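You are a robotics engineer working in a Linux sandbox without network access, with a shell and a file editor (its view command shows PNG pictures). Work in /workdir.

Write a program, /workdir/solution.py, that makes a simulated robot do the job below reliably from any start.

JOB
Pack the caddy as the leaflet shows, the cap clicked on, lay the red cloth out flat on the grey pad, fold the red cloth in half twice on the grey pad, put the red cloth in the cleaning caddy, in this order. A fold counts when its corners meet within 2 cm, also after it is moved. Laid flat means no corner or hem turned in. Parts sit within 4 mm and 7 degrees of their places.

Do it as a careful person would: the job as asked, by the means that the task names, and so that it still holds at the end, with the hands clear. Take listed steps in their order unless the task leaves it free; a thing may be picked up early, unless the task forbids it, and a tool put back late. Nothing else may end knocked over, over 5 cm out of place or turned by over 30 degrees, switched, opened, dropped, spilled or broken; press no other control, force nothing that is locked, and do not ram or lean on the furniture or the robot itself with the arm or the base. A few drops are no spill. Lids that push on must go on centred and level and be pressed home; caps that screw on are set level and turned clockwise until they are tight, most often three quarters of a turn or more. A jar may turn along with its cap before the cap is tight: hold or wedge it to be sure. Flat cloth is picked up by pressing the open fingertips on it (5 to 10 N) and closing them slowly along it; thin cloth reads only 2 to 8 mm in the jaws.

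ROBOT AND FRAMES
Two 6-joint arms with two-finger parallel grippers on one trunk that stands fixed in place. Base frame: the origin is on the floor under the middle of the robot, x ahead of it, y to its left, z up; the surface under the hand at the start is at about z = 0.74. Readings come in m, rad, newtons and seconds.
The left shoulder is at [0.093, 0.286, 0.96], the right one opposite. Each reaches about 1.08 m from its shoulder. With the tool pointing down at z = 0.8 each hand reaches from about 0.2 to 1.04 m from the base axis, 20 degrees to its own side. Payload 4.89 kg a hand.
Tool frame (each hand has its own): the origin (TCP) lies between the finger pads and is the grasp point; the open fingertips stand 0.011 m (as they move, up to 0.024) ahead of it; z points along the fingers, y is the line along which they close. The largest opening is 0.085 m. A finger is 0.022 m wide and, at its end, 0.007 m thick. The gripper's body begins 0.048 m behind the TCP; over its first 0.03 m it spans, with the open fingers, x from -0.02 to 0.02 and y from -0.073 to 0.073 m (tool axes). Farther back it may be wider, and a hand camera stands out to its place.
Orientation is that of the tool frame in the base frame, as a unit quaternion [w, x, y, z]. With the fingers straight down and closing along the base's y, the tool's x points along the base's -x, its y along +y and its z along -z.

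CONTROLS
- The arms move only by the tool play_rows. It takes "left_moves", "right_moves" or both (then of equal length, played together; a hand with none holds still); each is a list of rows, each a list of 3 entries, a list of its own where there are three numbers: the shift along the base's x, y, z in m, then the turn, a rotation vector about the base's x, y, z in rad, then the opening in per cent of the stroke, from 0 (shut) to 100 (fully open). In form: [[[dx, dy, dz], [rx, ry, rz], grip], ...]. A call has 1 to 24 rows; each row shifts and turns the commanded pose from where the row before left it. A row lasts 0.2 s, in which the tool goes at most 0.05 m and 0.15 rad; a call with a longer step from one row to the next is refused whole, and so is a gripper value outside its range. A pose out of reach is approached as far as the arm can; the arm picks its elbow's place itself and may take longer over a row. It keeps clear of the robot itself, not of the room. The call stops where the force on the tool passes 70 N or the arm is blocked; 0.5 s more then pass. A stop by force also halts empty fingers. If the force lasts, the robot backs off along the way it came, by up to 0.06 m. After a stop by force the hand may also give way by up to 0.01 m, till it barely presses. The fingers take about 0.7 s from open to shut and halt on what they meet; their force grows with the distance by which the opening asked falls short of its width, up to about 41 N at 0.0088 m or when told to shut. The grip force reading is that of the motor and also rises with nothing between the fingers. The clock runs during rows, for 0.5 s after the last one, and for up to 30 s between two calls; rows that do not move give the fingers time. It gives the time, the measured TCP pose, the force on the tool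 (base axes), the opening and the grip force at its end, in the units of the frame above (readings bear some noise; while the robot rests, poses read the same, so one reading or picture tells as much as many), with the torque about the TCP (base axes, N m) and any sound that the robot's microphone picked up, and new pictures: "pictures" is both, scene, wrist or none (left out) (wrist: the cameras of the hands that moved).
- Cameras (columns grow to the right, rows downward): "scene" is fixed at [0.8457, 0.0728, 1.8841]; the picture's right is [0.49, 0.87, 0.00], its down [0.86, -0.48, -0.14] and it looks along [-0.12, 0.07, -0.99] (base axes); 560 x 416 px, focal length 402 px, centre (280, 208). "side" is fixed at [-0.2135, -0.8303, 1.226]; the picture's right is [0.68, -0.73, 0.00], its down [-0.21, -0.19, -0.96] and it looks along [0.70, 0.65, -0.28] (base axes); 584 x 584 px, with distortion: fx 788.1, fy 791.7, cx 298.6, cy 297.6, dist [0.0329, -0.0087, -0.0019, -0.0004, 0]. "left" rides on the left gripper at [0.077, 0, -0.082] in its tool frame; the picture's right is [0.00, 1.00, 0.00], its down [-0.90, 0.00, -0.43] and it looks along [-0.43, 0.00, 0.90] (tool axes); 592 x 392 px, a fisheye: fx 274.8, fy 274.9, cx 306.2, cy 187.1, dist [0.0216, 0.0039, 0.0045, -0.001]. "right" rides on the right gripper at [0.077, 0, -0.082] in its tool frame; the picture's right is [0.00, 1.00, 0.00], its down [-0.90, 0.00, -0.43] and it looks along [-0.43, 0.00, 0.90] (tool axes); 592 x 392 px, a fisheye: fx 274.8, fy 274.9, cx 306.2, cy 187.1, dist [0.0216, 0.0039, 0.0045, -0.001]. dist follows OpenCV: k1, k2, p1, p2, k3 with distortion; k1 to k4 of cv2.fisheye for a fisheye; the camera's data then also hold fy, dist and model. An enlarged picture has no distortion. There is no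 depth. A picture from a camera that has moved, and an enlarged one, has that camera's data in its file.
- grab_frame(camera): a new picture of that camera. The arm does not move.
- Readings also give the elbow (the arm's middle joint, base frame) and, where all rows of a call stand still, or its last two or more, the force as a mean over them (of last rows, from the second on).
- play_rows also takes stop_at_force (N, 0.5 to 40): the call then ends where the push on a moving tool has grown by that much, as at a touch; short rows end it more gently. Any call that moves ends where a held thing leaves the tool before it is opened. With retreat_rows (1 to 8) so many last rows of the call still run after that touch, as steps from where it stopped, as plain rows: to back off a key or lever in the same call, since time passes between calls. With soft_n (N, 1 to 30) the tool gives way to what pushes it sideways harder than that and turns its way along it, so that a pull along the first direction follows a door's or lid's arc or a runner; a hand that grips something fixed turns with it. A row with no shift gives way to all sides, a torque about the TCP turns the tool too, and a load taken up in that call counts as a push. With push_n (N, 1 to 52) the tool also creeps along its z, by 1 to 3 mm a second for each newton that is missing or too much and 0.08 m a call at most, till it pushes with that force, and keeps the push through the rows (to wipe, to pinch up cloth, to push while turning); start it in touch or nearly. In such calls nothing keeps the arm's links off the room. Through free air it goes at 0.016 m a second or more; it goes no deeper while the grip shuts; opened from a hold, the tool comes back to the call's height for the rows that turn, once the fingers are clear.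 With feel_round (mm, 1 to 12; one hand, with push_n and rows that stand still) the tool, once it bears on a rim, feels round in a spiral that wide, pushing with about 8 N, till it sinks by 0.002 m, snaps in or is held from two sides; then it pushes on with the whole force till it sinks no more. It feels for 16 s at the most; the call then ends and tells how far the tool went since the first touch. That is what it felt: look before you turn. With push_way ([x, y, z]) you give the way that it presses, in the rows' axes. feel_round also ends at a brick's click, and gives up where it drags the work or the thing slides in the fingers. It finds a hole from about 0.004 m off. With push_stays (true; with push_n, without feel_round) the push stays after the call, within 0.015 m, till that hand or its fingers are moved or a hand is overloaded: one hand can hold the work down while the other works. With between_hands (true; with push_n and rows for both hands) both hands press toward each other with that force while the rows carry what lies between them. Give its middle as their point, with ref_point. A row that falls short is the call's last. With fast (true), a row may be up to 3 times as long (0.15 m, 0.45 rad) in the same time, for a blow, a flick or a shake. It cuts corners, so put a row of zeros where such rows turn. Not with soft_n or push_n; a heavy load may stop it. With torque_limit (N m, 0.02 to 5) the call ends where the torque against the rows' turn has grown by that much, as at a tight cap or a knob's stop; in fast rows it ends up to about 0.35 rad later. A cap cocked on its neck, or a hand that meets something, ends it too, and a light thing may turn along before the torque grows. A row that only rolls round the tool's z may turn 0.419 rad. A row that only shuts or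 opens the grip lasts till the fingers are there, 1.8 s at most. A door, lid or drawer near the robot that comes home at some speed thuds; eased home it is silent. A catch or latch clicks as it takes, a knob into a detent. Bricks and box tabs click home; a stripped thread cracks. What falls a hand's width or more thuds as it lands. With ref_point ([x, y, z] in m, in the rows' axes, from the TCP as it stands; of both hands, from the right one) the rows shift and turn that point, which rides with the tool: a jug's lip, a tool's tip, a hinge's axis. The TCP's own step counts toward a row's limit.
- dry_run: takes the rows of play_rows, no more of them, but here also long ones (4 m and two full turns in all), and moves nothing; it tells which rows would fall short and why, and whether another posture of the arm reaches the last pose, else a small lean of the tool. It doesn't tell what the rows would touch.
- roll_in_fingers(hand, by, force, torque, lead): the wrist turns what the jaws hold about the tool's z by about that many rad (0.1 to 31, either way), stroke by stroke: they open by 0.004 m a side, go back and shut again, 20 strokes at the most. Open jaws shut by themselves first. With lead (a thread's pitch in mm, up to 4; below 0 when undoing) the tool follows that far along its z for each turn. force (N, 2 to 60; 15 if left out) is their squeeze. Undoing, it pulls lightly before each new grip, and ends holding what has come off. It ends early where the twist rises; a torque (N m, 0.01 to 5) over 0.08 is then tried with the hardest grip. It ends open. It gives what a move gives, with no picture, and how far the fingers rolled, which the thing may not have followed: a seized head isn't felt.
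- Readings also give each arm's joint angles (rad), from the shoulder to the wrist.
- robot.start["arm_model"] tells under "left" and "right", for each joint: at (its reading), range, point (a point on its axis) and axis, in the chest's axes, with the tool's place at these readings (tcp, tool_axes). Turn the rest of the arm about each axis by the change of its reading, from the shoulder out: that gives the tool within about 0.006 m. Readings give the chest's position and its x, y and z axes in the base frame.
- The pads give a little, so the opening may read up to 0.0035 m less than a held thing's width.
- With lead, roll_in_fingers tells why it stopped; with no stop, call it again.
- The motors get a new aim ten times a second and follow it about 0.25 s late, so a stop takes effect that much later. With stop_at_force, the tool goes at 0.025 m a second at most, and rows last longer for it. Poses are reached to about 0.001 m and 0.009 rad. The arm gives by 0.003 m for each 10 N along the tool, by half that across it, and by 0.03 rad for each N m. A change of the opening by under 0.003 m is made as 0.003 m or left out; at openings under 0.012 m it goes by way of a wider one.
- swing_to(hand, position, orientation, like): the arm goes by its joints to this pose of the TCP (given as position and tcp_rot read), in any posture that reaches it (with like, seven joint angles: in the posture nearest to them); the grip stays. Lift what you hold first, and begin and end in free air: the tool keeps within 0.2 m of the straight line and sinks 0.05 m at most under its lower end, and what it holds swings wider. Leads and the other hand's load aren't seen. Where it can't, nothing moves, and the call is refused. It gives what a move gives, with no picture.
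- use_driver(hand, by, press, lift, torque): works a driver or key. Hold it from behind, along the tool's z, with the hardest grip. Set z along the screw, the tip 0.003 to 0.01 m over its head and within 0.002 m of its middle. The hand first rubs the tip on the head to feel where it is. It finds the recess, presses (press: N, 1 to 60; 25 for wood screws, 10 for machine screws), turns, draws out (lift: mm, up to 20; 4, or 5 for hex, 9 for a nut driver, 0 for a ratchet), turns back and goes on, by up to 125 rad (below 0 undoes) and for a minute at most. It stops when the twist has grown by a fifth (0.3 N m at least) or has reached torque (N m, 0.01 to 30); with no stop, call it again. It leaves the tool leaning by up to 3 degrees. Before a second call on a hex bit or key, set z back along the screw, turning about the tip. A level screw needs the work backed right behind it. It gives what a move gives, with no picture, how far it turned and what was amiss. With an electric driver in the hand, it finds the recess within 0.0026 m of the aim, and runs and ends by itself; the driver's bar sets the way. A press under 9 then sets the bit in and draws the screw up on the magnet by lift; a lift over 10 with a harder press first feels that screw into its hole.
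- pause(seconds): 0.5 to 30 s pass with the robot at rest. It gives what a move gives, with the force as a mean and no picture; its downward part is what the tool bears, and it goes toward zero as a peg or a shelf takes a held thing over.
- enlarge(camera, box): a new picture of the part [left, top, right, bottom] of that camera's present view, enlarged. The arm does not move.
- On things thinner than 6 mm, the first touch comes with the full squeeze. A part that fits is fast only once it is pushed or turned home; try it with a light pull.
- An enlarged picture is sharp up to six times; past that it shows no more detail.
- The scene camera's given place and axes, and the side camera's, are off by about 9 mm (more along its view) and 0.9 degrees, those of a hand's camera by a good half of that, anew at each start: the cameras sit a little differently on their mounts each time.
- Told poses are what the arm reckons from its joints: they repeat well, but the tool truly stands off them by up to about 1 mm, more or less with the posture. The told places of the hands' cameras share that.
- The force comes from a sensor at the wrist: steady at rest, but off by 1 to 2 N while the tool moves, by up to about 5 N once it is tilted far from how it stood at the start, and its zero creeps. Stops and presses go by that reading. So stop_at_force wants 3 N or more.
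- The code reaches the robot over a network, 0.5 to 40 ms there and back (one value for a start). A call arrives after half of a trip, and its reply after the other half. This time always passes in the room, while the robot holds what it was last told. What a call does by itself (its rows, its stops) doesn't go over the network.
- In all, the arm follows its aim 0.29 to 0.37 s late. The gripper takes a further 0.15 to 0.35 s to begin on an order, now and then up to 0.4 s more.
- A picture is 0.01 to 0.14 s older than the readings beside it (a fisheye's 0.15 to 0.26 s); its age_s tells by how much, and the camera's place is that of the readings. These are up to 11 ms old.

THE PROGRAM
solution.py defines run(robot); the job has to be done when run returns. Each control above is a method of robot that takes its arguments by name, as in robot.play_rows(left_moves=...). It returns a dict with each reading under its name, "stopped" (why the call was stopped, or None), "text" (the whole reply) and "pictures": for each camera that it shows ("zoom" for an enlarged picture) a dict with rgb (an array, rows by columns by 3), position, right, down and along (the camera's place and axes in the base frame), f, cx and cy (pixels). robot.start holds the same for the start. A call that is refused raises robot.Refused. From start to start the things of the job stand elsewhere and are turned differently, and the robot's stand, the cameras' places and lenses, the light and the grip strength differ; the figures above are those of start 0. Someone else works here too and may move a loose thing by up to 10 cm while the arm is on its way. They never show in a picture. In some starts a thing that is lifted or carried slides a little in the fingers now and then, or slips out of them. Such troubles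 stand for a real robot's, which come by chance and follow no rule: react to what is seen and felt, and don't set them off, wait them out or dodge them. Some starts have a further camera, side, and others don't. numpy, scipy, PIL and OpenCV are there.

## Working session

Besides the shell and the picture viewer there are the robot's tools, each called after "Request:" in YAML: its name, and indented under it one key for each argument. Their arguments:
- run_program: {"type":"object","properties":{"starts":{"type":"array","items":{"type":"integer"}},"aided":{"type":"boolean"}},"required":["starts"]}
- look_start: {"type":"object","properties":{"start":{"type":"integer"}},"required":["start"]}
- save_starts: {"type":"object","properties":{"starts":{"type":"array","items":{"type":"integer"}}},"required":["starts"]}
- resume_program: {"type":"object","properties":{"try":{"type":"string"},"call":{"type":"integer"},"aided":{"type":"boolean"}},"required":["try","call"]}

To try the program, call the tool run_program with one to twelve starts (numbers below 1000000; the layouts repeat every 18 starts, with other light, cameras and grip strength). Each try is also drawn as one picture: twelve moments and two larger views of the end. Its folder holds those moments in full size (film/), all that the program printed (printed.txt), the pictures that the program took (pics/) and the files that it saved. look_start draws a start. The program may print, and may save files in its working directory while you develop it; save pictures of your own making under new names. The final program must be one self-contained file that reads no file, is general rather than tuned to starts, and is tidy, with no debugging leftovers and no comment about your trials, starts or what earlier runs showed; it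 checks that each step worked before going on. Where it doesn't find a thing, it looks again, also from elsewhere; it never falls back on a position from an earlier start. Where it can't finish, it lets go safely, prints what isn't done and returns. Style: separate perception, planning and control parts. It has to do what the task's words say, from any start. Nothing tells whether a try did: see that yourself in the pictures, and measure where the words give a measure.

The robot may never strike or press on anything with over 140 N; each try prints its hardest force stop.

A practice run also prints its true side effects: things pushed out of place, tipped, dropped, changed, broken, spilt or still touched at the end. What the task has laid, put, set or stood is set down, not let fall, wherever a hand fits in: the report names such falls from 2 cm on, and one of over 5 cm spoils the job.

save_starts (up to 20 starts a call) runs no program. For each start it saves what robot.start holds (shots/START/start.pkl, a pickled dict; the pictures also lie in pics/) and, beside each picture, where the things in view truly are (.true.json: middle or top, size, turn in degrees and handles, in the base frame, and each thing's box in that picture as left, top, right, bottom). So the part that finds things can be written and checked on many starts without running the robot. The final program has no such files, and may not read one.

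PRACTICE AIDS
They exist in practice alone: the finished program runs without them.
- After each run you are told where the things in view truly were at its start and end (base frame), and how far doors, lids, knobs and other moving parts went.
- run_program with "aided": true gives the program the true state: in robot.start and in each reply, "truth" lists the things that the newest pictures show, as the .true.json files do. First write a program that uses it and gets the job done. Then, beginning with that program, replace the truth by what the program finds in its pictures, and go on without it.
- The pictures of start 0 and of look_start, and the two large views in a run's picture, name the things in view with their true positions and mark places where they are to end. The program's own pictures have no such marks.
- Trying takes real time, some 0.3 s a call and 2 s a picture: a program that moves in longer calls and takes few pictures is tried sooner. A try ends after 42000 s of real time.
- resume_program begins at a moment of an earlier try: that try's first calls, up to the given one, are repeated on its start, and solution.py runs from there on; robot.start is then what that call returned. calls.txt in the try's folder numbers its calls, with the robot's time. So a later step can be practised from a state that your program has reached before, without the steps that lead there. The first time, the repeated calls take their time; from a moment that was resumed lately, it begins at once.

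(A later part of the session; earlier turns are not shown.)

```bash
cd /workdir/dev; cat src/60_holds.py
```

```text
# ======================================================================================
# Planning: pinches of the cloth, and the ways along which it is carried
# ======================================================================================

PINCH_GAP, PINCH_HOVER = 0.042, 0.04
CLAMP_GAP, SHOVE_GAP = 0.05, 0.07
# The doubled cloth: how far its hems lie behind the fingers, its skew, and how far a corner juts out.
FLAP, SKEW, OVERHANG = 0.132, 0.31, 0.028
# The second fold: how high the spine and the corners rise, and how steeply the corners come down.
SPINE_RISE, CORNER_RISE, CORNER_PITCH = 0.098, 0.117, 0.7
# The folded cloth: how far it is shoved over the table's edge, and how far off its middle it is clamped.
JUT, OFF_MIDDLE = 0.024, 0.022


class Hold:
    """Where a hand's shut fingertips are, the hand's yaw, and its tilt as a rotation vector.

    draw is how far the hand goes along its closing line while the jaws shut on the cloth.
    """

    def __init__(self, point, yaw, tilt=(0.0, 0.0, 0.0), draw=0.0):
        self.p, self.yaw, self.tilt, self.draw = np.array(point, float), yaw, np.array(tilt, float), draw

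    @classmethod
    def of(cls, pose):
        axis = np.cross(-UP, pose.R[:, 2])
        tilt = unit(axis) * math.atan2(np.linalg.norm(axis), -pose.R[2, 2])
        hold = cls(pose.p, bearing(-(turn(-tilt) @ pose.R)[:, 0]), tilt)
        return hold.shifted(pose.p - hold.pose().p)

    @property
    def line(self):
        return heading(self.yaw + math.pi / 2)

    def at(self, point):
        return Hold(point, self.yaw, self.tilt, self.draw)

    def shifted(self, shift):
        return self.at(self.p + shift)

    def tilted(self, tilt):
        return Hold(self.p, self.yaw, self.tilt + tilt, self.draw)

    def opened(self):
        return self.shifted(-self.draw * self.line)

    def toward(self, other, part):
        return Hold(self.p + part * (other.p - self.p), self.yaw + part * (other.yaw - self.yaw),
                    self.tilt + part * (other.tilt - self.tilt), other.draw)

    def pose(self, gap=0.0):
        """The tool's pose, with the lowest edge of its fingertips at the hold's height."""
        R = turn(self.tilt) @ tool_axes(self.yaw)
        dip = 0.009 * abs(R[2, 0]) + (gap / 2 + 0.003) * abs(R[2, 1])
        return Pose(self.p - finger_reach(gap) * R[:, 2] + dip * UP, R)


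def shifted(holds, shift):
    return {hand: hold.shifted(shift) for hand, hold in holds.items()}


def middle_of(holds):
    return np.mean([hold.p for hold in holds.values()], axis=0)


def inward(holds):
    """For each hand the level direction toward the other; none for a hand that works alone."""
    return {hand: unit(at_height(middle_of(holds) - hold.p, 0.0)) for hand, hold in holds.items()}


def spanned(holds, span):
    """Two holds, this far apart about their middle."""
    return {h: holds[h].at(middle_of(holds) - span / 2 * way) for h, way in inward(holds).items()}


def course(start, end, count, rise=1.0):
    """Holds from start to end, two hands as if joined by a rod; a rise over 1 changes height late."""
    first, last = middle_of(start), middle_of(end)

    def hold(hand, t):
        a, b = (start[hand].p - first)[:2], (end[hand].p - last)[:2]
        arm = (1 - t) * np.linalg.norm(a) + t * np.linalg.norm(b)
        point = first + t * (last - first) + arm * heading(bearing(a) + t * wrap(bearing(b) - bearing(a)))
        return start[hand].toward(end[hand], t).at(at_height(point, start[hand].toward(end[hand], t ** rise).p[2]))

    return [{hand: hold(hand, t) for hand in start} for t in np.arange(1, count + 1) / count]


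class Pinch:
    """Where the open fingers are set, the heading along which they close, and what that costs.

    sides tells which way the hand may face: to the left (1) or right (-1) of that heading.
    """

    def __init__(self, point, line, cost=0.0, sides=(1, -1)):
        self.p, self.line, self.cost, self.sides = point, line, cost, sides


class Grab:
    """One or two places by which to lift the cloth, each with the pinches that would do there.

    The cloth lies toward body from them; unseen is how much of the held hem may lie beyond them unseen.
    A pinch leaves a pleat, which falls open if it is let go over the table's edge: that is to drape.
    """

    def __init__(self, places, body=None, unseen=0.0, drape=False):
        self.places, self.body, self.unseen, self.drape = places, body, unseen, drape


def hem_grab(sheet, hem):
    """Holds near the ends of a hem, best with the fingers closing across it."""
    places = []
    for along, end in ((0.03, 1.0), (hem.length - 0.03, -1.0)):
        point, out = hem.at(along)
        places.append([Pinch(point - inset * out, bearing(out) + end * skew, cost)
                       for inset, skew, cost in ((0.029, 0.0, 0.0), (0.029, math.pi / 4, 3.0),
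                                                 (0.032, -math.pi / 4, 4.0), (0.016, math.pi / 2, 5.0))])
    return Grab(places, np.cross(UP, unit(places[1][0].p - places[0][0].p)),
                max(CLOTH_SIDE - hem.length, 0.0), hem.length > 0.22 and sheet.share > 0.38)


def tip_grab(sheet, tips):
    """Holds just inside tips of the outline, with both fingers on the cloth; None if there is no room."""
    middle, places = sheet.outline.mean(0), []
    for tip in tips:
        inside = unit(np.mean([p for p in sheet.outline if np.linalg.norm(p - tip) < 0.06], axis=0) - tip)
        pinches = [Pinch(tip + inset * inside, bearing(inside) + skew, 40 * inset)
                   for inset in (0.03, 0.04, 0.055) for skew in np.array([0, 2, 1, -1]) * math.pi / 4]
        places.append([pinch for pinch in pinches if sheet.depth(
            pinch.p + np.outer([0.025, 0.0, -0.025], heading(pinch.line))).min() > 0.002][:5])
    body = np.cross(UP, unit(tips[-1] - tips[0]))
    return Grab(places, body * math.copysign(1.0, body @ (middle - tips[0]))) if all(places) else None


class Opener:
    """Chooses by what to lift the cloth so that it opens, from how it lies and what the last lifts gave.

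    Hems that face the favoured way come first; a corner that is known to lie on top comes before all.
    """

    def __init__(self, favoured=np.zeros(3), corner=None):
        self.favoured, self.corner = favoured, corner
        self.shunned, self.best, self.stalls = None, 0.0, 0

    def promise(self, hem, quad):
        """Of cloth that is all but flat, and so has a quad, the hems at its bluntest corners promise most."""
        if quad:
            return np.square(quad.blunt) @ (cdist(quad.corners, hem.line).min(1) < 0.09)
        return hem.merit + 0.07 * hem.at(hem.length / 2)[1] @ self.favoured

    def grabs(self, sheet, quad):
        """By a hem, else by the cloth's two ends, else by one corner; in another order once it stalls."""
        self.stalls = self.stalls + 1 if sheet.share < self.best + 0.03 else 0
        self.best = max(self.best - 0.03, sheet.share)
        hems = sorted(sheet.hems(), key=lambda hem: -self.promise(hem, quad))
        long = [hem for hem in hems if hem.merit > 0.08 and hem.length > 0.16]
        short = [hem for hem in hems if hem not in long and hem.merit > 0.055 and hem.length > 0.12]
        tips = sheet.tips(self.shunned)
        grabs = [tip_grab(sheet, [tip]) for tip in tips
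                 if self.corner is not None and np.linalg.norm(tip - self.corner) < 0.05]
        grabs += [hem_grab(sheet, hem) for hem in long + short]
        grabs += [tip_grab(sheet, sheet.ends())] if sheet.share < 0.7 else []
        grabs = list(filter(None, grabs + [tip_grab(sheet, [tip]) for tip in tips[:2]]))
        patience = 5 if long and long[0].length > 0.26 and not quad else 2
        first = max(self.stalls - patience, 0) % max(len(grabs), 1)
        return grabs[first:] + grabs[:first]

    def note(self, holds, doubled):
        """Takes in where the hands have laid the cloth down, and which of them held it doubled."""
        self.corner, self.favoured = None, np.zeros(3)
        if len(holds) == 1:
            self.shunned, self.best, self.stalls = middle_of(holds), 0.0, 0
        elif len(doubled) == 1:
            self.favoured = inward(holds)[doubled[0]]


class Carry:
    """A plan for the cloth: the holds at which it is pinched and let go, and the way it is laid."""

    def __init__(self, cost, start, end, way):
        self.cost, self.start, self.end, self.way = cost, start, end, way

    def hanging(self, holds, back, height):
        """Upright holds this far short of the given ones, and this much higher."""
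        return {h: hold.shifted(height * UP - back * self.way).tilted(-hold.tilt) for h, hold in holds.items()}

    def aloft(self, holds, height=0.335):
        """The holds from which the whole hanging cloth is laid."""
        return self.hanging(holds, 0.31, height)

    def leaning(self, holds, angle):
        """The holds with the wrists ahead of the fingertips by this angle."""
        return {h: hold.tilted(angle * np.cross(UP, self.way)) for h, hold in holds.items()}


class ClothPlanner:
    """Finds postures in which the hands hold the cloth, clear of the room and of each other."""

    def __init__(self, arms, room):
        self.arms, self.room = arms, room
        self.boxes = Boxes(room.boxes(cloth=False) + [room.slab(-0.015)])

    def options(self, hand, hold, level):
        """(cost, hold, balls) for each lean that the hand can take; level keeps both fingertips down."""
        arm, options = self.arms[hand], []
        axes = [(0.0, hold.line)] + ([] if level else [(1.5, heading(hold.yaw))])
        for (cost, axis), lean in itertools.product(axes, np.arange(-0.72, 0.73, 0.09)):
            leaning = hold.tilted(lean * axis)
            shut, wide = leaning.pose(), leaning.opened().pose(PINCH_GAP)
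            if arm.reaches(shut, 0.012) and arm.reaches(wide.raised(PINCH_HOVER), 0.008):
                free = self.boxes.gap(arm.balls(wide, PINCH_GAP))
                if free > 0.004:
                    options.append((cost + 3 * lean ** 2 + 40 * max(0.015 - free, 0.0), leaning,
                                    arm.balls(shut, 0.02)))
        return sorted(options, key=lambda option: option[0])

    @staticmethod
    def together(options):
        """The cheapest of the hands' options that leave room for each other: its cost and holds."""
        for choice in sorted(itertools.product(*options.values()), key=lambda c: sum(o[0] for o in c)):
            if len(choice) == 1 or ball_gap(choice[0][2], choice[1][2]) > 0.012:
                return sum(o[0] for o in choice), {h: o[1] for h, o in zip(options, choice)}
        return np.inf, None

    def carries(self, pinches, motion, way, cost=0.0):
        """The cheapest ways to pinch the cloth and to let it go after a motion, which is a Pose."""
        swing, choices = bearing(motion.R[:, 0]), {}
        steady = (inward({hand: options[0] for hand, options in pinches.items()}) if len(pinches) > 1
                  else dict.fromkeys(pinches, -way @ motion.R))
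        for hand in pinches:
            arm, choices[hand] = self.arms[hand], []
            for pinch, side in ((pinch, side) for pinch in pinches[hand] for side in pinch.sides):
                start = Hold(pinch.p, pinch.line + side * math.pi / 2)
                start.draw = PINCH_GAP / 2 * start.line @ steady[hand]
                start.p += start.draw * start.line
                end = Hold(motion.apply(start.p), start.yaw + swing, draw=start.draw)
                roll = arm.roll(start.pose()) - swing + wrap(arm.outward(end.p) - arm.outward(start.p))
                if abs(roll) < arm.roll_limit - 0.3:
                    first, last = (self.options(hand, hold, hold is start) for hold in (start, end))
                    if first and last:
                        choices[hand].append((pinch.cost + first[0][0] + last[0][0], pinch.cost, first, last))
        carries = []
        for choice in sorted(itertools.product(*choices.values()), key=lambda c: sum(o[0] for o in c)):
            if len(carries) > 2 and sum(o[0] for o in choice) > min(c.cost for c in carries) - cost:
                break
            a, start = self.together({h: o[2] for h, o in zip(choices, choice)})
            b, end = self.together({h: o[3] for h, o in zip(choices, choice)}) if start else (a, None)
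            if end:
                carries.append(Carry(cost + a + b + sum(o[1] for o in choice), start, end, way))
        return carries

    def feasible(self, carries, steps):
        """The cheapest carry for which the hands can follow the holds that steps(carry) gives."""
        return next((carry for carry in sorted(carries, key=lambda c: c.cost)[:12]
                     if all(map(self.allows, steps(carry)))), None)

    def allows(self, holds, gap=0.0):
        try:
            return bool(self.poses(holds, gap))
        except Trouble:
            return False

    def spreading(self, grab):
        """How to lift the cloth by a grab and lay it toward the robot, with the same face up if possible."""
        pad, points = self.room.pad, np.array([place[0].p for place in grab.places])
        goal = pad.apply([-0.13 - min(grab.unseen / 4, 0.025), 0.005 + min(grab.unseen / 2, 0.055), 0.002])
        way = -pad.R[:, 0]
        for body in (grab.body, -grab.body):
            swing = wrap(bearing(-way) - bearing(body))
            if abs(swing) < 2.0:
                R = turn(UP * swing)
                order = 1 if (R @ (points[0] - points[1])) @ pad.R[:, 1] > 0 else -1
                carry = self.feasible(
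                    self.carries(dict(zip(HANDS, grab.places[::order])), Pose(goal - R @ points.mean(0), R), way),
                    lambda c: course(c.start, c.aloft(c.end), 10, 0.5) + course(c.aloft(c.end), c.end, 6)
                    + [self.beyond_brink(c.end, 0.035)])
                if carry:
                    carry.flip = body is not grab.body  #D
                    return carry
        return None

    def beyond_brink(self, holds, distance, way=None):
        """The holds, shifted back along the way till all are this far past the table's edge."""
        pad = self.room.pad
        way = pad.R[:, 0] if way is None else way
        inside = max(self.inside(hold.p) for hold in holds.values())
        return shifted(holds, -(inside + distance) / (way @ pad.R[:, 0]) * way)

    def inside(self, point):
        """How far behind the table's near edge a point lies."""
        return self.room.pad.inverse().apply(point)[0] + self.room.brink

    def sliding(self, quad, edge):
        """The holds by which the shut fingertips draw the cloth, by this edge, to the pad's middle."""
        out, sheet = quad.outs[edge], quad.sheet
        now = Pose(at_height(quad.midpoint(edge), self.room.pad.p[2]), turn(UP * bearing(out)))
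        breadth = now.inverse().apply(sheet.outline)[:, 1]
        goal = self.room.pad @ Pose(np.zeros(3), turn(UP * edge * math.pi / 2))
        motion = goal @ Pose([CLOTH_SIDE / 2, -(breadth.min() + breadth.max()) / 2, 0.0]) @ now.inverse()
        points = []
        for side in (1, -1):
            line = now.apply([[-0.022 - run, side * (quad.lengths[edge] / 2 - 0.035 - run / 2), 0.0]
                              for run in np.arange(0.0, 0.1, 0.005)])
            points.append(line[np.argmax(sheet.depth(line) > 0.016)])
        points.sort(key=lambda point: -point[1] - 0.3 * point[0])
        for order, yaw in itertools.product((1, -1), (0.0, 0.6, -0.6, 1.5)):
            start = {h: Hold(point, SIDES[h] * yaw) for h, point in zip(HANDS, points[::order])}
            end = {h: Hold(motion.apply(hold.p), hold.yaw + bearing(motion.R[:, 0])) for h, hold in start.items()}
            steps = [start] + course(start, end, 14)
            if all(map(self.allows, steps)):
                return steps
        raise Trouble("the hands have no room to slide the cloth")

    def hauling(self, grab):
        """How one hand lifts the cloth by a grab and trails it over the pad."""
        carries, pinches = [], grab.places[0]
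        for hand, cost in (("left", 0.0), ("right", 1.0)):
            carries += self.carries({hand: pinches}, Pose(np.zeros(3)), np.zeros(3), cost)
        return self.feasible(carries, lambda c: self.trailing(c.start))

    def trailing(self, holds):
        """The holds by which one hand takes the cloth aloft and lays it across the pad."""
        pad, (hand, hold), arms = self.room.pad, next(iter(holds.items())), self.arms
        last = pad.apply([-0.06, 0.27 if hand == "left" else 0.2, 0.006])
        first = pad.apply([0.05, -0.08, 0.42])
        high, end = ({hand: Hold(point, hold.yaw + arms[hand].outward(point) - arms[hand].outward(hold.p))}
                     for point in (first, last))
        up = {hand: hold.shifted(0.2 * UP).tilted(-hold.tilt)}
        return course(holds, up, 7) + course(up, high, 12, 0.6) + course(high, high, 2) + course(high, end, 22)

    def folding(self, quad, keeper):
        """How to lift the cloth by its middle line and lay it doubled, its spine away from the robot.

        It is laid askew, so that its corners on the keeper's side jut out over the table's edge.
        """
        pad, side, carries = self.room.pad, SIDES[keeper], []
        way = pad.R @ heading(side * SKEW)
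        corner = pad.apply([-self.room.brink - OVERHANG, side * 0.12, 0.006])
        goal = corner + FLAP * way - side * CLOTH_SIDE / 2 * np.cross(UP, way)
        for edge in range(4):
            ends = np.array([quad.midpoint((edge + 1) % 4), quad.midpoint((edge - 1) % 4)])
            middle, out = ends.mean(0), np.cross(unit(ends[0] - ends[1]), UP)
            pinches = {hand: [Pinch(end - 0.017 * unit(end - middle), bearing(out),
                                    sides=(-side,) if hand == keeper else (1, -1))]
                       for hand, end in zip(HANDS, ends)}
            swing = wrap(bearing(way) - bearing(out))
            if abs(swing) < 2.0:
                R = turn(UP * swing)
                carries += self.carries(pinches, Pose(goal - R @ middle, R), way, abs(swing))
        return self.feasible(carries, lambda c: self.doubling(c, c.start)
                             + [shifted(c.leaning(c.end, 0.5), 0.05 * way)])

    def doubling(self, carry, holds):
        """The holds by which the pinched middle line rises, goes back and draws its flaps over the table's edge."""
        up = {h: hold.shifted(0.165 * UP).tilted(-hold.tilt) for h, hold in carry.start.items()}
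        back = shifted(self.beyond_brink(carry.end, 0.045, carry.way), 0.16 * UP)
        low, end = shifted(back, -0.125 * UP), carry.leaning(carry.end, 0.5)
        over = carry.leaning(shifted(low, 0.14 * carry.way - 0.012 * UP), 0.5)
        return (course(holds, up, 8) + course(up, back, 14) + course(back, low, 7)
                + course(low, over, 10) + course(over, end, 8))

    def clamping(self, point, way, side):
        """The level hold that takes a jutting hem by its faces, on the line through a point and along the way.

        Its fingertips all but meet the table's flank; its camera is on the right (side 1) or left (-1).
        """
        ahead = self.room.pad.R[:, 0]
        clear = 0.002 + 0.011 * abs(np.cross(ahead, way)[2])
        point = at_height(point - (self.inside(point) + clear) / (way @ ahead) * way, self.room.pad.p[2] - 0.003)
        return Hold(point, bearing(way) + side * math.pi / 2, math.pi / 2 * np.cross(way, UP))

    def turning_over(self, holds, keeper, middle, way):
        """The holds by which one end of the doubled cloth goes over the line through middle along way.

        It rises slack, so as not to drag the other end, and comes down less so.
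        """
        steps, across = [], np.cross(UP, way)
        for part in np.arange(1, 29) / 28:
            side = math.cos(math.pi * part) * 0.4 + (1 - 2 * part) * 0.6
            height = 1 - side ** 1.1 if side > 0 else (1 - (-side) ** 1.4) ** 0.75
            steps.append({})
            for hand, hold in holds.items():
                rise, roll, pitch = (SPINE_RISE, 1, 0.0) if hand == keeper else (CORNER_RISE, -1, CORNER_PITCH)
                arm, landing = (hold.p - middle) @ across, self.room.pad.p[2] + 0.01 - hold.p[2]
                steps[-1][hand] = Hold(hold.p + arm * (side - 1) * across + (rise * height + part * landing) * UP,
                                       hold.yaw + SIDES[keeper] * roll * part * math.pi,
                                       hold.tilt + pitch * max(2 * part - 1, 0.0) * across)
        return steps

    @staticmethod
    def steered(steps, motion):
        """The steps, bent more and more till they end where this motion takes their last holds."""
        shifts = {hand: motion.apply(hold.p) - hold.p for hand, hold in steps[-1].items()}
        return [{hand: hold.shifted(min(1.5 * (i + 1) / len(steps), 1.0) * shifts[hand])
                 for hand, hold in holds.items()} for i, holds in enumerate(steps)]

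    def stroking(self, quad, corner):
        """The holds by which one hand's shut fingertips stroke a corner of the flat cloth outward."""
        tip = at_height(quad.corners[corner], self.room.pad.p[2] + 0.003)
        out = unit(quad.outs[corner] + quad.outs[corner - 1])
        for hand, side in itertools.product(HANDS, (0.0, math.pi)):
            start, end = ({hand: Hold(tip - run * out, bearing(out) + math.pi / 2 + side)} for run in (0.06, 0.008))
            if all(self.arms[hand].reaches(holds[hand].pose()) and self.allows(holds) for holds in (start, end)):
                return hand, [start] + course(start, end, 9)
        raise Trouble("the hands have no room to smooth the cloth")

    def shoving(self, quad, depth):
        """A hand, and the holds by which its open fingers shove the folded cloth a little over the table's edge."""
        pad, out = self.room.pad, quad.outs[0]
        back = at_height(quad.midpoint(0) + 0.009 * out, pad.p[2])
        goal = back + (depth + 0.009 - JUT - self.inside(back)) * pad.R[:, 0]
        for hand, lean in itertools.product(HANDS, (0.0, 0.15, 0.3)):
            start, end = ({hand: Hold(point, bearing(way), lean * np.cross(way, UP))}
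                          for point, way in ((back + 0.012 * out, out), (goal, pad.R[:, 0])))
            if self.arms[hand].reaches(start[hand].pose(SHOVE_GAP)) and self.allows(start, SHOVE_GAP):
                return hand, [start] + course(start, end, 14)
        raise Trouble("the hands have no room to shove the folded cloth")

    def stowing(self, hold, aside):
        """The Carry that lays the folded cloth, clamped this far left of its near hem's middle, in the tray."""
        caddy = self.room.caddy
        way = -caddy.R[:, 1]
        end = caddy.apply(Caddy.TRAY_MIDDLE) + 0.052 * way + 0.8 * aside * np.cross(way, UP) + 0.006 * UP
        swing = wrap(bearing(-way) - bearing(hold.pose().R[:, 2]))
        return Carry(0.0, {"right": hold}, {"right": Hold(end, hold.yaw + swing, 0.55 * np.cross(UP, way))}, way)

    @staticmethod
    def ferrying(carry):
        """The holds by which the folded cloth is peeled off the pad and goes over to the caddy."""
        up = {h: hold.shifted(0.145 * UP + 0.09 * hold.pose().R[:, 2]).tilted(-0.9 * hold.tilt)
              for h, hold in carry.start.items()}
        return course(carry.start, up, 14, 0.8) + course(up, carry.hanging(carry.end, 0.2, 0.14), 14)

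    @staticmethod
    def bedding(carry, holds):
        """The holds by which the hanging folded cloth is drawn over the caddy's wall into the tray."""
        low = carry.hanging(carry.end, 0.165, 0.1)
        inside = carry.leaning(carry.hanging(carry.end, 0.07, 0.045), 0.55)
        return course(holds, low, 4) + course(low, inside, 8) + course(inside, carry.end, 7)

    def poses(self, holds, gap=0.0):
        """Poses for these holds, leaning as little more as reach and room demand."""
        for apart in np.arange(0.0, 0.7, 0.06):
            poses = {}
            for (hand, hold), way in zip(holds.items(), inward(holds).values()):
                arm = self.arms[hand]
                outward = np.cross(heading(arm.outward(hold.p)), UP)
                leaning = (hold.tilted(apart * np.cross(UP, -way) + lean * outward).pose(gap)
                           for lean in np.arange(0.0, 1.2, 0.03))
                poses[hand] = next((pose for pose in leaning if arm.reaches(pose, 0.005)), None)
                if poses[hand] is None:
                    raise Trouble("the %s hand does not reach where the cloth has to go" % hand)
            balls = [self.arms[h].balls(pose, gap) for h, pose in poses.items()]
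            if min(map(self.boxes.gap, balls)) < 0.002:
                break
            if len(balls) == 1 or ball_gap(*balls) > 0.008:
                return poses
        raise Trouble("the hands have no room to carry the cloth")

    def path(self, steps, gaps=0.0):
        """For each hand, the poses for a list of holds."""
        poses = [self.poses(holds, gap) for holds, gap in zip(steps, np.broadcast_to(gaps, len(steps)))]
        return {hand: [step[hand] for step in poses] for hand in poses[0]}
```

```bash
cd /workdir/dev; cat src/40_cloth.py; cat fake.py fake_stow.py
```

```text
# ======================================================================================
# Perception: the cloth
# ======================================================================================

CLOTH_SIDE = 0.296
# With no, one and two folds: the limits of the sides along and across the first fold, and of unevenness.
LIMITS = (((0.288, 0.308), (0.288, 0.308), 0.008),
          ((0.284, 0.307), (0.138, 0.156), 0.01),
          ((0.126, 0.163), (0.138, 0.163), 0.014))


def disc(radius):
    return cv2.getStructuringElement(cv2.MORPH_ELLIPSE, (2 * radius + 1,) * 2)


class Edge:
    """A stretch of the cloth's outline, with a point for each millimetre and the cloth on its left."""

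    def __init__(self, line, merit=0.0):
        self.line, self.merit = line, merit
        self.length = Sheet.STEP * (len(line) - 1)

    def at(self, run):
        """The point this far along, and the way out of the cloth there."""
        index = int(np.clip(run / Sheet.STEP, 0, len(self.line) - 1))
        near = self.line[max(index - 22, 0):index + 23]
        return self.line[index], np.cross(unit(near[-1] - near[0]), UP)


def straight_edge(points, origin, out):
    """The outward normal and the offset of the line through points that face about this way from the origin."""
    side = np.cross(UP, out)
    depth, across, weights = (points - origin) @ out, (points - origin) @ side, np.ones(len(points))
    if len(points) < 20:
        raise Trouble("an edge of the cloth is not to be seen")
    for scale in (0.008, 0.004, 0.002, 0.002):
        slope, offset = np.polyfit(across, depth, 1, w=weights)
        inside = offset + slope * across - depth
        weights = 1 / (1 + (inside / np.where(inside > 0, scale, 2 * scale)) ** 2)
    normal = unit(out - slope * side)
    return normal, normal @ (origin + offset * out)


def meeting(first, second, height):
    """Where two straight edges meet."""
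    return at_height(np.linalg.solve([first[0][:2], second[0][:2]], [first[1], second[1]]), height)


class Sheet:
    """The cloth as one view shows it, laid onto a level plane; share is how much of it lies open."""

    STEP = 0.001

    def __init__(self, view, centre, size, table):
        self.plan = Plan(centre, size, self.STEP)
        self.rgb = cv2.GaussianBlur(self.plan.picture(view), (0, 0), 0.8)
        self.colours = Colours(self.rgb)
        self.seen = self.plan.seen(view) & within(table, self.plan.points, -0.004)
        self.mask = self.segment()
        self.share = self.mask.sum() * (self.STEP / CLOTH_SIDE) ** 2
        self.outline = np.zeros((0, 3))
        if self.share:
            contour = cv2.findContours(self.mask, cv2.RETR_EXTERNAL, cv2.CHAIN_APPROX_NONE)[0][0]
            self.outline = self.evenly(self.plan.point(contour[:, 0]))

    def segment(self):
        """The checks that are red or pink, and the white ones among and beside them."""
        colours = self.colours
        pink = cv2.morphologyEx((colours.pink & self.seen).astype(np.uint8), cv2.MORPH_OPEN, disc(1))
        labels, count = ndimage.label(cv2.morphologyEx(pink, cv2.MORPH_CLOSE, disc(10)))
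        sizes = np.bincount(labels.ravel(), minlength=2)[1:]
        if sizes.max() * self.STEP ** 2 < 0.001:
            return np.zeros_like(pink)
        core = ndimage.binary_fill_holes(labels == 1 + sizes.argmax()).astype(np.uint8)
        weight = (core & pink).astype(np.float32)
        red = self.rgb[..., 0]
        usual = cv2.blur(red * weight, (61, 61)) / (cv2.blur(weight, (61, 61)) + 1e-6)
        white = ((red > 0.72 * usual) & (colours.redness > -0.1) & ~colours.wood & ~colours.yellow
                 & (cv2.dilate(core, disc(22)) > 0) & self.seen)
        mask = cv2.morphologyEx((white | (weight > 0)).astype(np.uint8), cv2.MORPH_OPEN, disc(1))
        mask = cv2.morphologyEx(mask | cv2.erode(core, disc(5)), cv2.MORPH_CLOSE, disc(2))
        labels, _ = ndimage.label(mask)
        return ndimage.binary_fill_holes(
            labels == 1 + np.bincount(labels.ravel())[1:].argmax()).astype(np.uint8)

    def evenly(self, points):
        """A closed line, smoothed, counterclockwise and with a point for each millimetre."""
        points = ndimage.gaussian_filter1d(points, 1.2, axis=0, mode="wrap")
        if np.cross(points - points.mean(0), np.roll(points, -1, 0) - points)[:, 2].sum() < 0:
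            points = points[::-1]
        points = np.vstack([points, points[:1]])
        run = np.append(0.0, np.cumsum(np.linalg.norm(np.diff(points, axis=0), axis=1)))
        return np.column_stack([np.interp(np.arange(0, run[-1], self.STEP), run, c) for c in points.T])

    def bends(self, reach=16):
        """By how much the outline turns left round each of its points."""
        line = self.outline
        ahead, behind = np.roll(line, -reach, 0) - line, line - np.roll(line, reach, 0)
        return np.arctan2(np.cross(behind, ahead)[:, 2], (behind * ahead).sum(1))

    def alignment(self):
        """0 to 1 for each point of the outline: how well the checks run along it, as at a hem."""
        line = ndimage.gaussian_filter1d(self.outline, 6, axis=0, mode="wrap")
        inward = np.cross(UP, np.roll(line, -1, 0) - np.roll(line, 1, 0))
        inward /= np.linalg.norm(inward, axis=1, keepdims=True)
        cells = self.plan.cell(line[:, None] + np.arange(0.003, 0.0245, self.STEP)[:, None] * inward[:, None])
        strip = cv2.remap(self.colours.redness.astype(np.float32), *np.float32(cells.transpose(2, 0, 1)),
                          cv2.INTER_LINEAR)

        def along(values):
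            return ndimage.uniform_filter1d(values, 43, axis=0, mode="wrap")

        base = along(strip).mean(1) ** 2
        stripes = along(strip).var(1) * np.maximum(along(strip.mean(1) ** 2) - base, 0.0)
        return 2 * np.sqrt(stripes) / (along((strip ** 2).mean(1)) - base + 1e-9)

    def hems(self):
        """Stretches of the outline that are hems rather than folds, the best first."""
        count, bends = len(self.outline), self.bends()
        peaks = (bends == ndimage.maximum_filter1d(bends, 21, mode="wrap")) & (bends > 0.55)
        worth = np.clip(self.alignment() - 0.55, -0.2, 0.25) / 0.25
        worth[peaks & (bends > 1.15) | (bends < -1.0)] = -count
        line, peaks, hems = np.vstack([self.outline] * 3), np.flatnonzero(np.tile(peaks, 3)), []
        first, size = np.meshgrid(np.arange(count, 2 * count, 2), np.arange(60, min(300, count // 2), 2))
        early, late = line[first + 30] - line[first], line[first + size] - line[first + size - 30]
        least = 0.7 if self.share > 0.35 else 0.15
        straight = (early * late).sum(-1) > least * (early ** 2).sum(-1)
        while first.size:
            total = np.cumsum(np.tile(worth, 3))
            merits = np.where(straight, total[first + size] - total[first - 1], 0.0)
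            if merits.max() < 25:
                break
            a, b = first.flat[merits.argmax()], (first + size).flat[merits.argmax()]
            worth[np.arange(a, b) % count] = -count
            a = min(peaks[(peaks > a - 36) & (peaks < a + 10)], key=lambda i: abs(i - a), default=a)
            b = min(peaks[(peaks < b + 36) & (peaks > b - 10)], key=lambda i: abs(i - b), default=b)
            hems.append(Edge(line[a:b + 1], self.STEP * merits.max()))
        return hems

    def tips(self, shunned=None):
        """Where the outline juts out; first what looks like a corner and is far from the shunned point."""
        bends, aligned = self.bends(25), self.alignment()
        peaks = np.flatnonzero((bends == ndimage.maximum_filter1d(bends, 41, mode="wrap")) & (bends > 0.5))
        scores = np.minimum(bends, 1.6) + np.roll(aligned, 28) + np.roll(aligned, -28)
        if shunned is not None:
            scores += 10 * np.linalg.norm(self.outline - shunned, axis=1)
        return self.outline[peaks[np.argsort(-scores[peaks])]]

    def ends(self):
        """The two points of the outline that lie farthest apart."""
        points = self.outline[::3]
        return points[list(np.unravel_index(cdist(points, points).argmax(), (len(points),) * 2))]

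    def at(self, layer, points):
        """What a layer of the plan holds at these points."""
        cells = np.clip(self.plan.cell(points).round().astype(int), 0, len(layer) - 1)
        return layer[cells[:, 1], cells[:, 0]]

    def in_view(self, points):
        """Which of the points are well away from the table's edge and from what hides the cloth."""
        return self.at(cv2.erode(self.seen.astype(np.uint8), disc(6)), points) > 0

    def breadth(self, origin, out, beyond):
        """How broad the cloth is from this far on, going from the origin in the direction out."""
        line = self.outline[(self.outline - origin) @ out > beyond]
        return np.ptp(line @ np.cross(UP, out)) if len(line) else 0.0

    def end(self, corner, out, way):
        """The Pose of the doubled cloth's end that faces about out: at its corners, with x toward its spine."""
        line = self.outline[self.in_view(self.outline)]
        inward, onward = (corner - line) @ out, (line - corner) @ way
        end = straight_edge(line[(np.abs(inward) < 0.025) & (np.abs(onward - 0.075) < 0.055)], corner, out)
        hem = straight_edge(line[(np.abs(onward) < 0.025) & (np.abs(inward - 0.05) < 0.03)], corner, -way)
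        return Pose(meeting(end, hem, corner[2]), turn(UP * (bearing(way) + bearing(end[0]) - bearing(out))))

    def depth(self, points):
        """How far inside the outline the points lie; below zero outside."""
        return (np.where(self.at(self.mask, points) > 0, 1.0, -1.0)
                * cdist(np.asarray(points)[:, :2], self.outline[:, :2]).min(1))


class Quad:
    """Four straight edges fitted to a sheet's outline; edge i runs from corner i to the next.

    Edge 0 faces away from the robot. blunt tells how far each corner lies from the cloth.
    """

    def __init__(self, sheet):
        self.sheet, line, shown = sheet, sheet.outline, sheet.in_view(sheet.outline)
        middle, _, angle = cv2.minAreaRect((1000 * line[:, :2]).astype(np.float32))
        middle, edges = at_height(np.array(middle) / 1000, sheet.plan.z), []
        for quarter in range(4):
            out = heading(wrap(math.radians(angle), math.pi / 2) + quarter * math.pi / 2)
            depth, across = (line - middle) @ out, np.abs((line - middle) @ np.cross(UP, out))
            near = (depth > 0.6 * depth.max()) & (across < 0.85 * across.max())
            edges.append(straight_edge(line[near & shown if (near & shown).sum() > 40 else near], middle, out))
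        self.outs, offsets = map(np.array, zip(*edges))
        self.corners = np.array([meeting(edges[i - 1], edges[i], middle[2]) for i in range(4)])
        self.middle = self.corners.mean(0)
        self.lengths = np.linalg.norm(np.roll(self.corners, -1, 0) - self.corners, axis=1)
        self.blunt = cdist(self.corners, line).min(1) * sheet.in_view(self.corners)
        self.ragged = np.abs((offsets - line[shown] @ self.outs.T).min(1)).max(initial=0.0)

    def midpoint(self, edge):
        return (self.corners[edge] + self.corners[(edge + 1) % 4]) / 2

    def flaw(self, folds, leeway=0.0):
        """Why this is not the whole cloth, lying neatly with so many folds, the first at edge 0; None if it is."""
        along, across, ragged = LIMITS[folds]
        if not all(least < side < most for side, (least, most) in zip(self.lengths, (along, across) * 2)):
            return "its sides measure %s mm" % np.round(1000 * self.lengths).astype(int).tolist()
        if max(self.ragged, self.blunt.max() - 0.003) > ragged + leeway:
            return "its outline is ragged"
        return None
"""dry test of the cloth control with a kinematic stand-in robot"""
import sys; sys.path.insert(0,'/workdir'); import os; os.makedirs('/tmp/fk',exist_ok=True)
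import t_cloth, solution as s, numpy as np, pickle, copy
from scipy.spatial.transform import Rotation
D=t_cloth.D; os.chdir('/tmp/fk'); open('log.txt','w')
class Bot:
    def __init__(b,st): b.start=st; b.r={k:copy.deepcopy(v) for k,v in st.items()}; b.r['stopped']=None; b.r['text']=''; b.rows=0
    def play_rows(b,**k):
        for h in s.HANDS:
            rows=k.get(h+'_moves',[]); assert len(rows)<=24
            for i,(d,r,g) in enumerate(rows):
                assert np.linalg.norm(d)<=0.05 and np.linalg.norm(r)<=0.15 and 0<=g<=100,(d,r,g)
                b.r[h+'_position']=(np.array(b.r[h+'_position'])+d).tolist(); w,x,y,z=b.r[h+'_tcp_rot']
                x,y,z,w=(Rotation.from_rotvec(r)*Rotation.from_quat([x,y,z,w])).as_quat(); b.r[h+'_tcp_rot']=[w,x,y,z]; b.r[h+'_finger_gap']=max(g*0.00085,0.008)
            if rows: b.r[h+'_wrist_force']=[0,0,k.get('push_n',0)]; n=len(rows)
        b.r['time_s']+=0.2*n+0.5
        if k.get('stop_at_force')==3.0 and abs(b.r['left_position'][1]-b.r['right_position'][1])>0.22: return dict(b.r,stopped='as much as was asked')
        return dict(b.r)
    def pause(b,seconds): return dict(b.r)
s.TIPS[0]=False; s.hung=lambda *a:0; s.corners_now=lambda *a:0; s.balance=lambda *a:0; s.shot=lambda *a:0; s.checkpoint=lambda *a:0; s.corner_spread=lambda *a:0; s.LIMIT[0]=1e9
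for n in map(int,sys.argv[1:]):
    R,room,T=t_cloth.setup(n); r2=s.Room(); r2.pad=s.Pose(room.pad.p); r2.caddy=s.Pose(room.caddy.p); r2.packed=set(s.PARTS); r2.leaflet=room.leaflet; r2.outline=np.array([[-1,0,room.pad.p[0]-0.19]])
    bot=Bot(pickle.load(open(f'/workdir/shots/{n}/start.pkl','rb'))); rig=s.Rig(bot,r2); f=s.Folder(rig,r2,None); rig.move(s.PARKING); m=r2.pad.p+[0,0.01,0.002]
    def tr(tag,fn):
        t=bot.r['time_s']
        try: fn(); rig.park()
        except s.Trouble as e:
            import traceback; print(n,tag,'TROUBLE',e,[(x.name,x.line[:50]) for x in traceback.extract_tb(e.__traceback__)][2:5]); f.free_hands()
        return '%s %.0f'%(tag,bot.r['time_s']-t)
    out=[]
    def Q(m,a,b,yaw=0):
        q=t_cloth.Q(m,a,b,yaw); S=s.Sheet.__new__(s.Sheet); c=q.corners; S.outline=np.vstack([np.linspace(c[i],c[(i+1)%4],100) for i in range(4)]); S.depth=lambda p: np.ones(len(p)); S.share=0.25; S.reach=lambda *a: 0.0; q.blunt=np.zeros(4); q.sheet=S; q.flaw=lambda f:None; return q
    import glob
    cur=[Q(m,.2,.2)]; f.planner=s.ClothPlanner(rig.arms,r2); s.inspected=lambda *a:0
    def cloth(): rig.park(); return cur[0].sheet
    hol=[0]
    def hollow(h): hol[0]+=1; return hol[0]%3==0
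    class Sv: track_caddy=staticmethod(lambda b: None); cloth_middle=staticmethod(lambda: m+[np.random.choice([-0.13,0,0]),0,0]); hollow_under=staticmethod(hollow)
    Sv.cloth=staticmethod(cloth); f.survey=Sv; s.Quad=lambda sh: cur[0]
    if os.environ.get('SPREAD'):
      cur[0]=Q(m+[-0.09,0.02,0],.2,.296,0.05)
      for fn in ['027_start0/sheet01','027_start0/sheet03','027_start4/sheet01','027_start4/sheet03','027_start4/sheet05','027_start4/sheet08','026_start0/sheet05','031_start3/sheet08']:
        S=t_cloth.rebuild(pickle.load(open(f'/workdir/runs/{fn}.pkl','rb'))); S.__class__=s.Sheet; S=t_cloth.moved(S,(np.array(T['red cloth']['centre']) if fn.endswith('01') else m+[-0.05,0.05,0])-S.outline.mean(0))
        if fn.startswith('031'): f.opener=s.Opener(corner=S.outline.mean(0)+[-0.06,0.07,0])
        g=f.opener.grabs(S,None)
        out.append(tr(fn[8:]+str([len(x.places) for x in g]),lambda: out.append(next((i for i,x in enumerate(g) if f.open_out(x)),'NO WAY'))))
    cur[0]=Q(m,.148,.148)
    out.append(tr('f1',lambda: f.fold_once(Q(m,.296,.296))))
    for yaw in (0.02,-0.02): out.append(tr('f2',lambda: out.append(f.fold_again(Q(m+[-0.035,0,0],.148,.296,yaw))[1])))
    for side in (1,-1):
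      cur[0]=Q(r2.caddy.apply(s.Caddy.TRAY_MIDDLE)+[0.01*side,0.005,0],.15,.15,-0.15*side)
      out.append(tr('stow%d'%side,lambda: f.stow(Q(m+[-0.035,0,0],.148,.148,-0.2*side),side)))
    print(n,out)
q0=cur[0]; cur[0]=Q(s.at_height([r2.pad.p[0]-0.19+0.063,q0.middle[1]],0.746),.126,.148,0.02); f.check_stowed=lambda: rig.park()
f.stow(q0,-sd)
```

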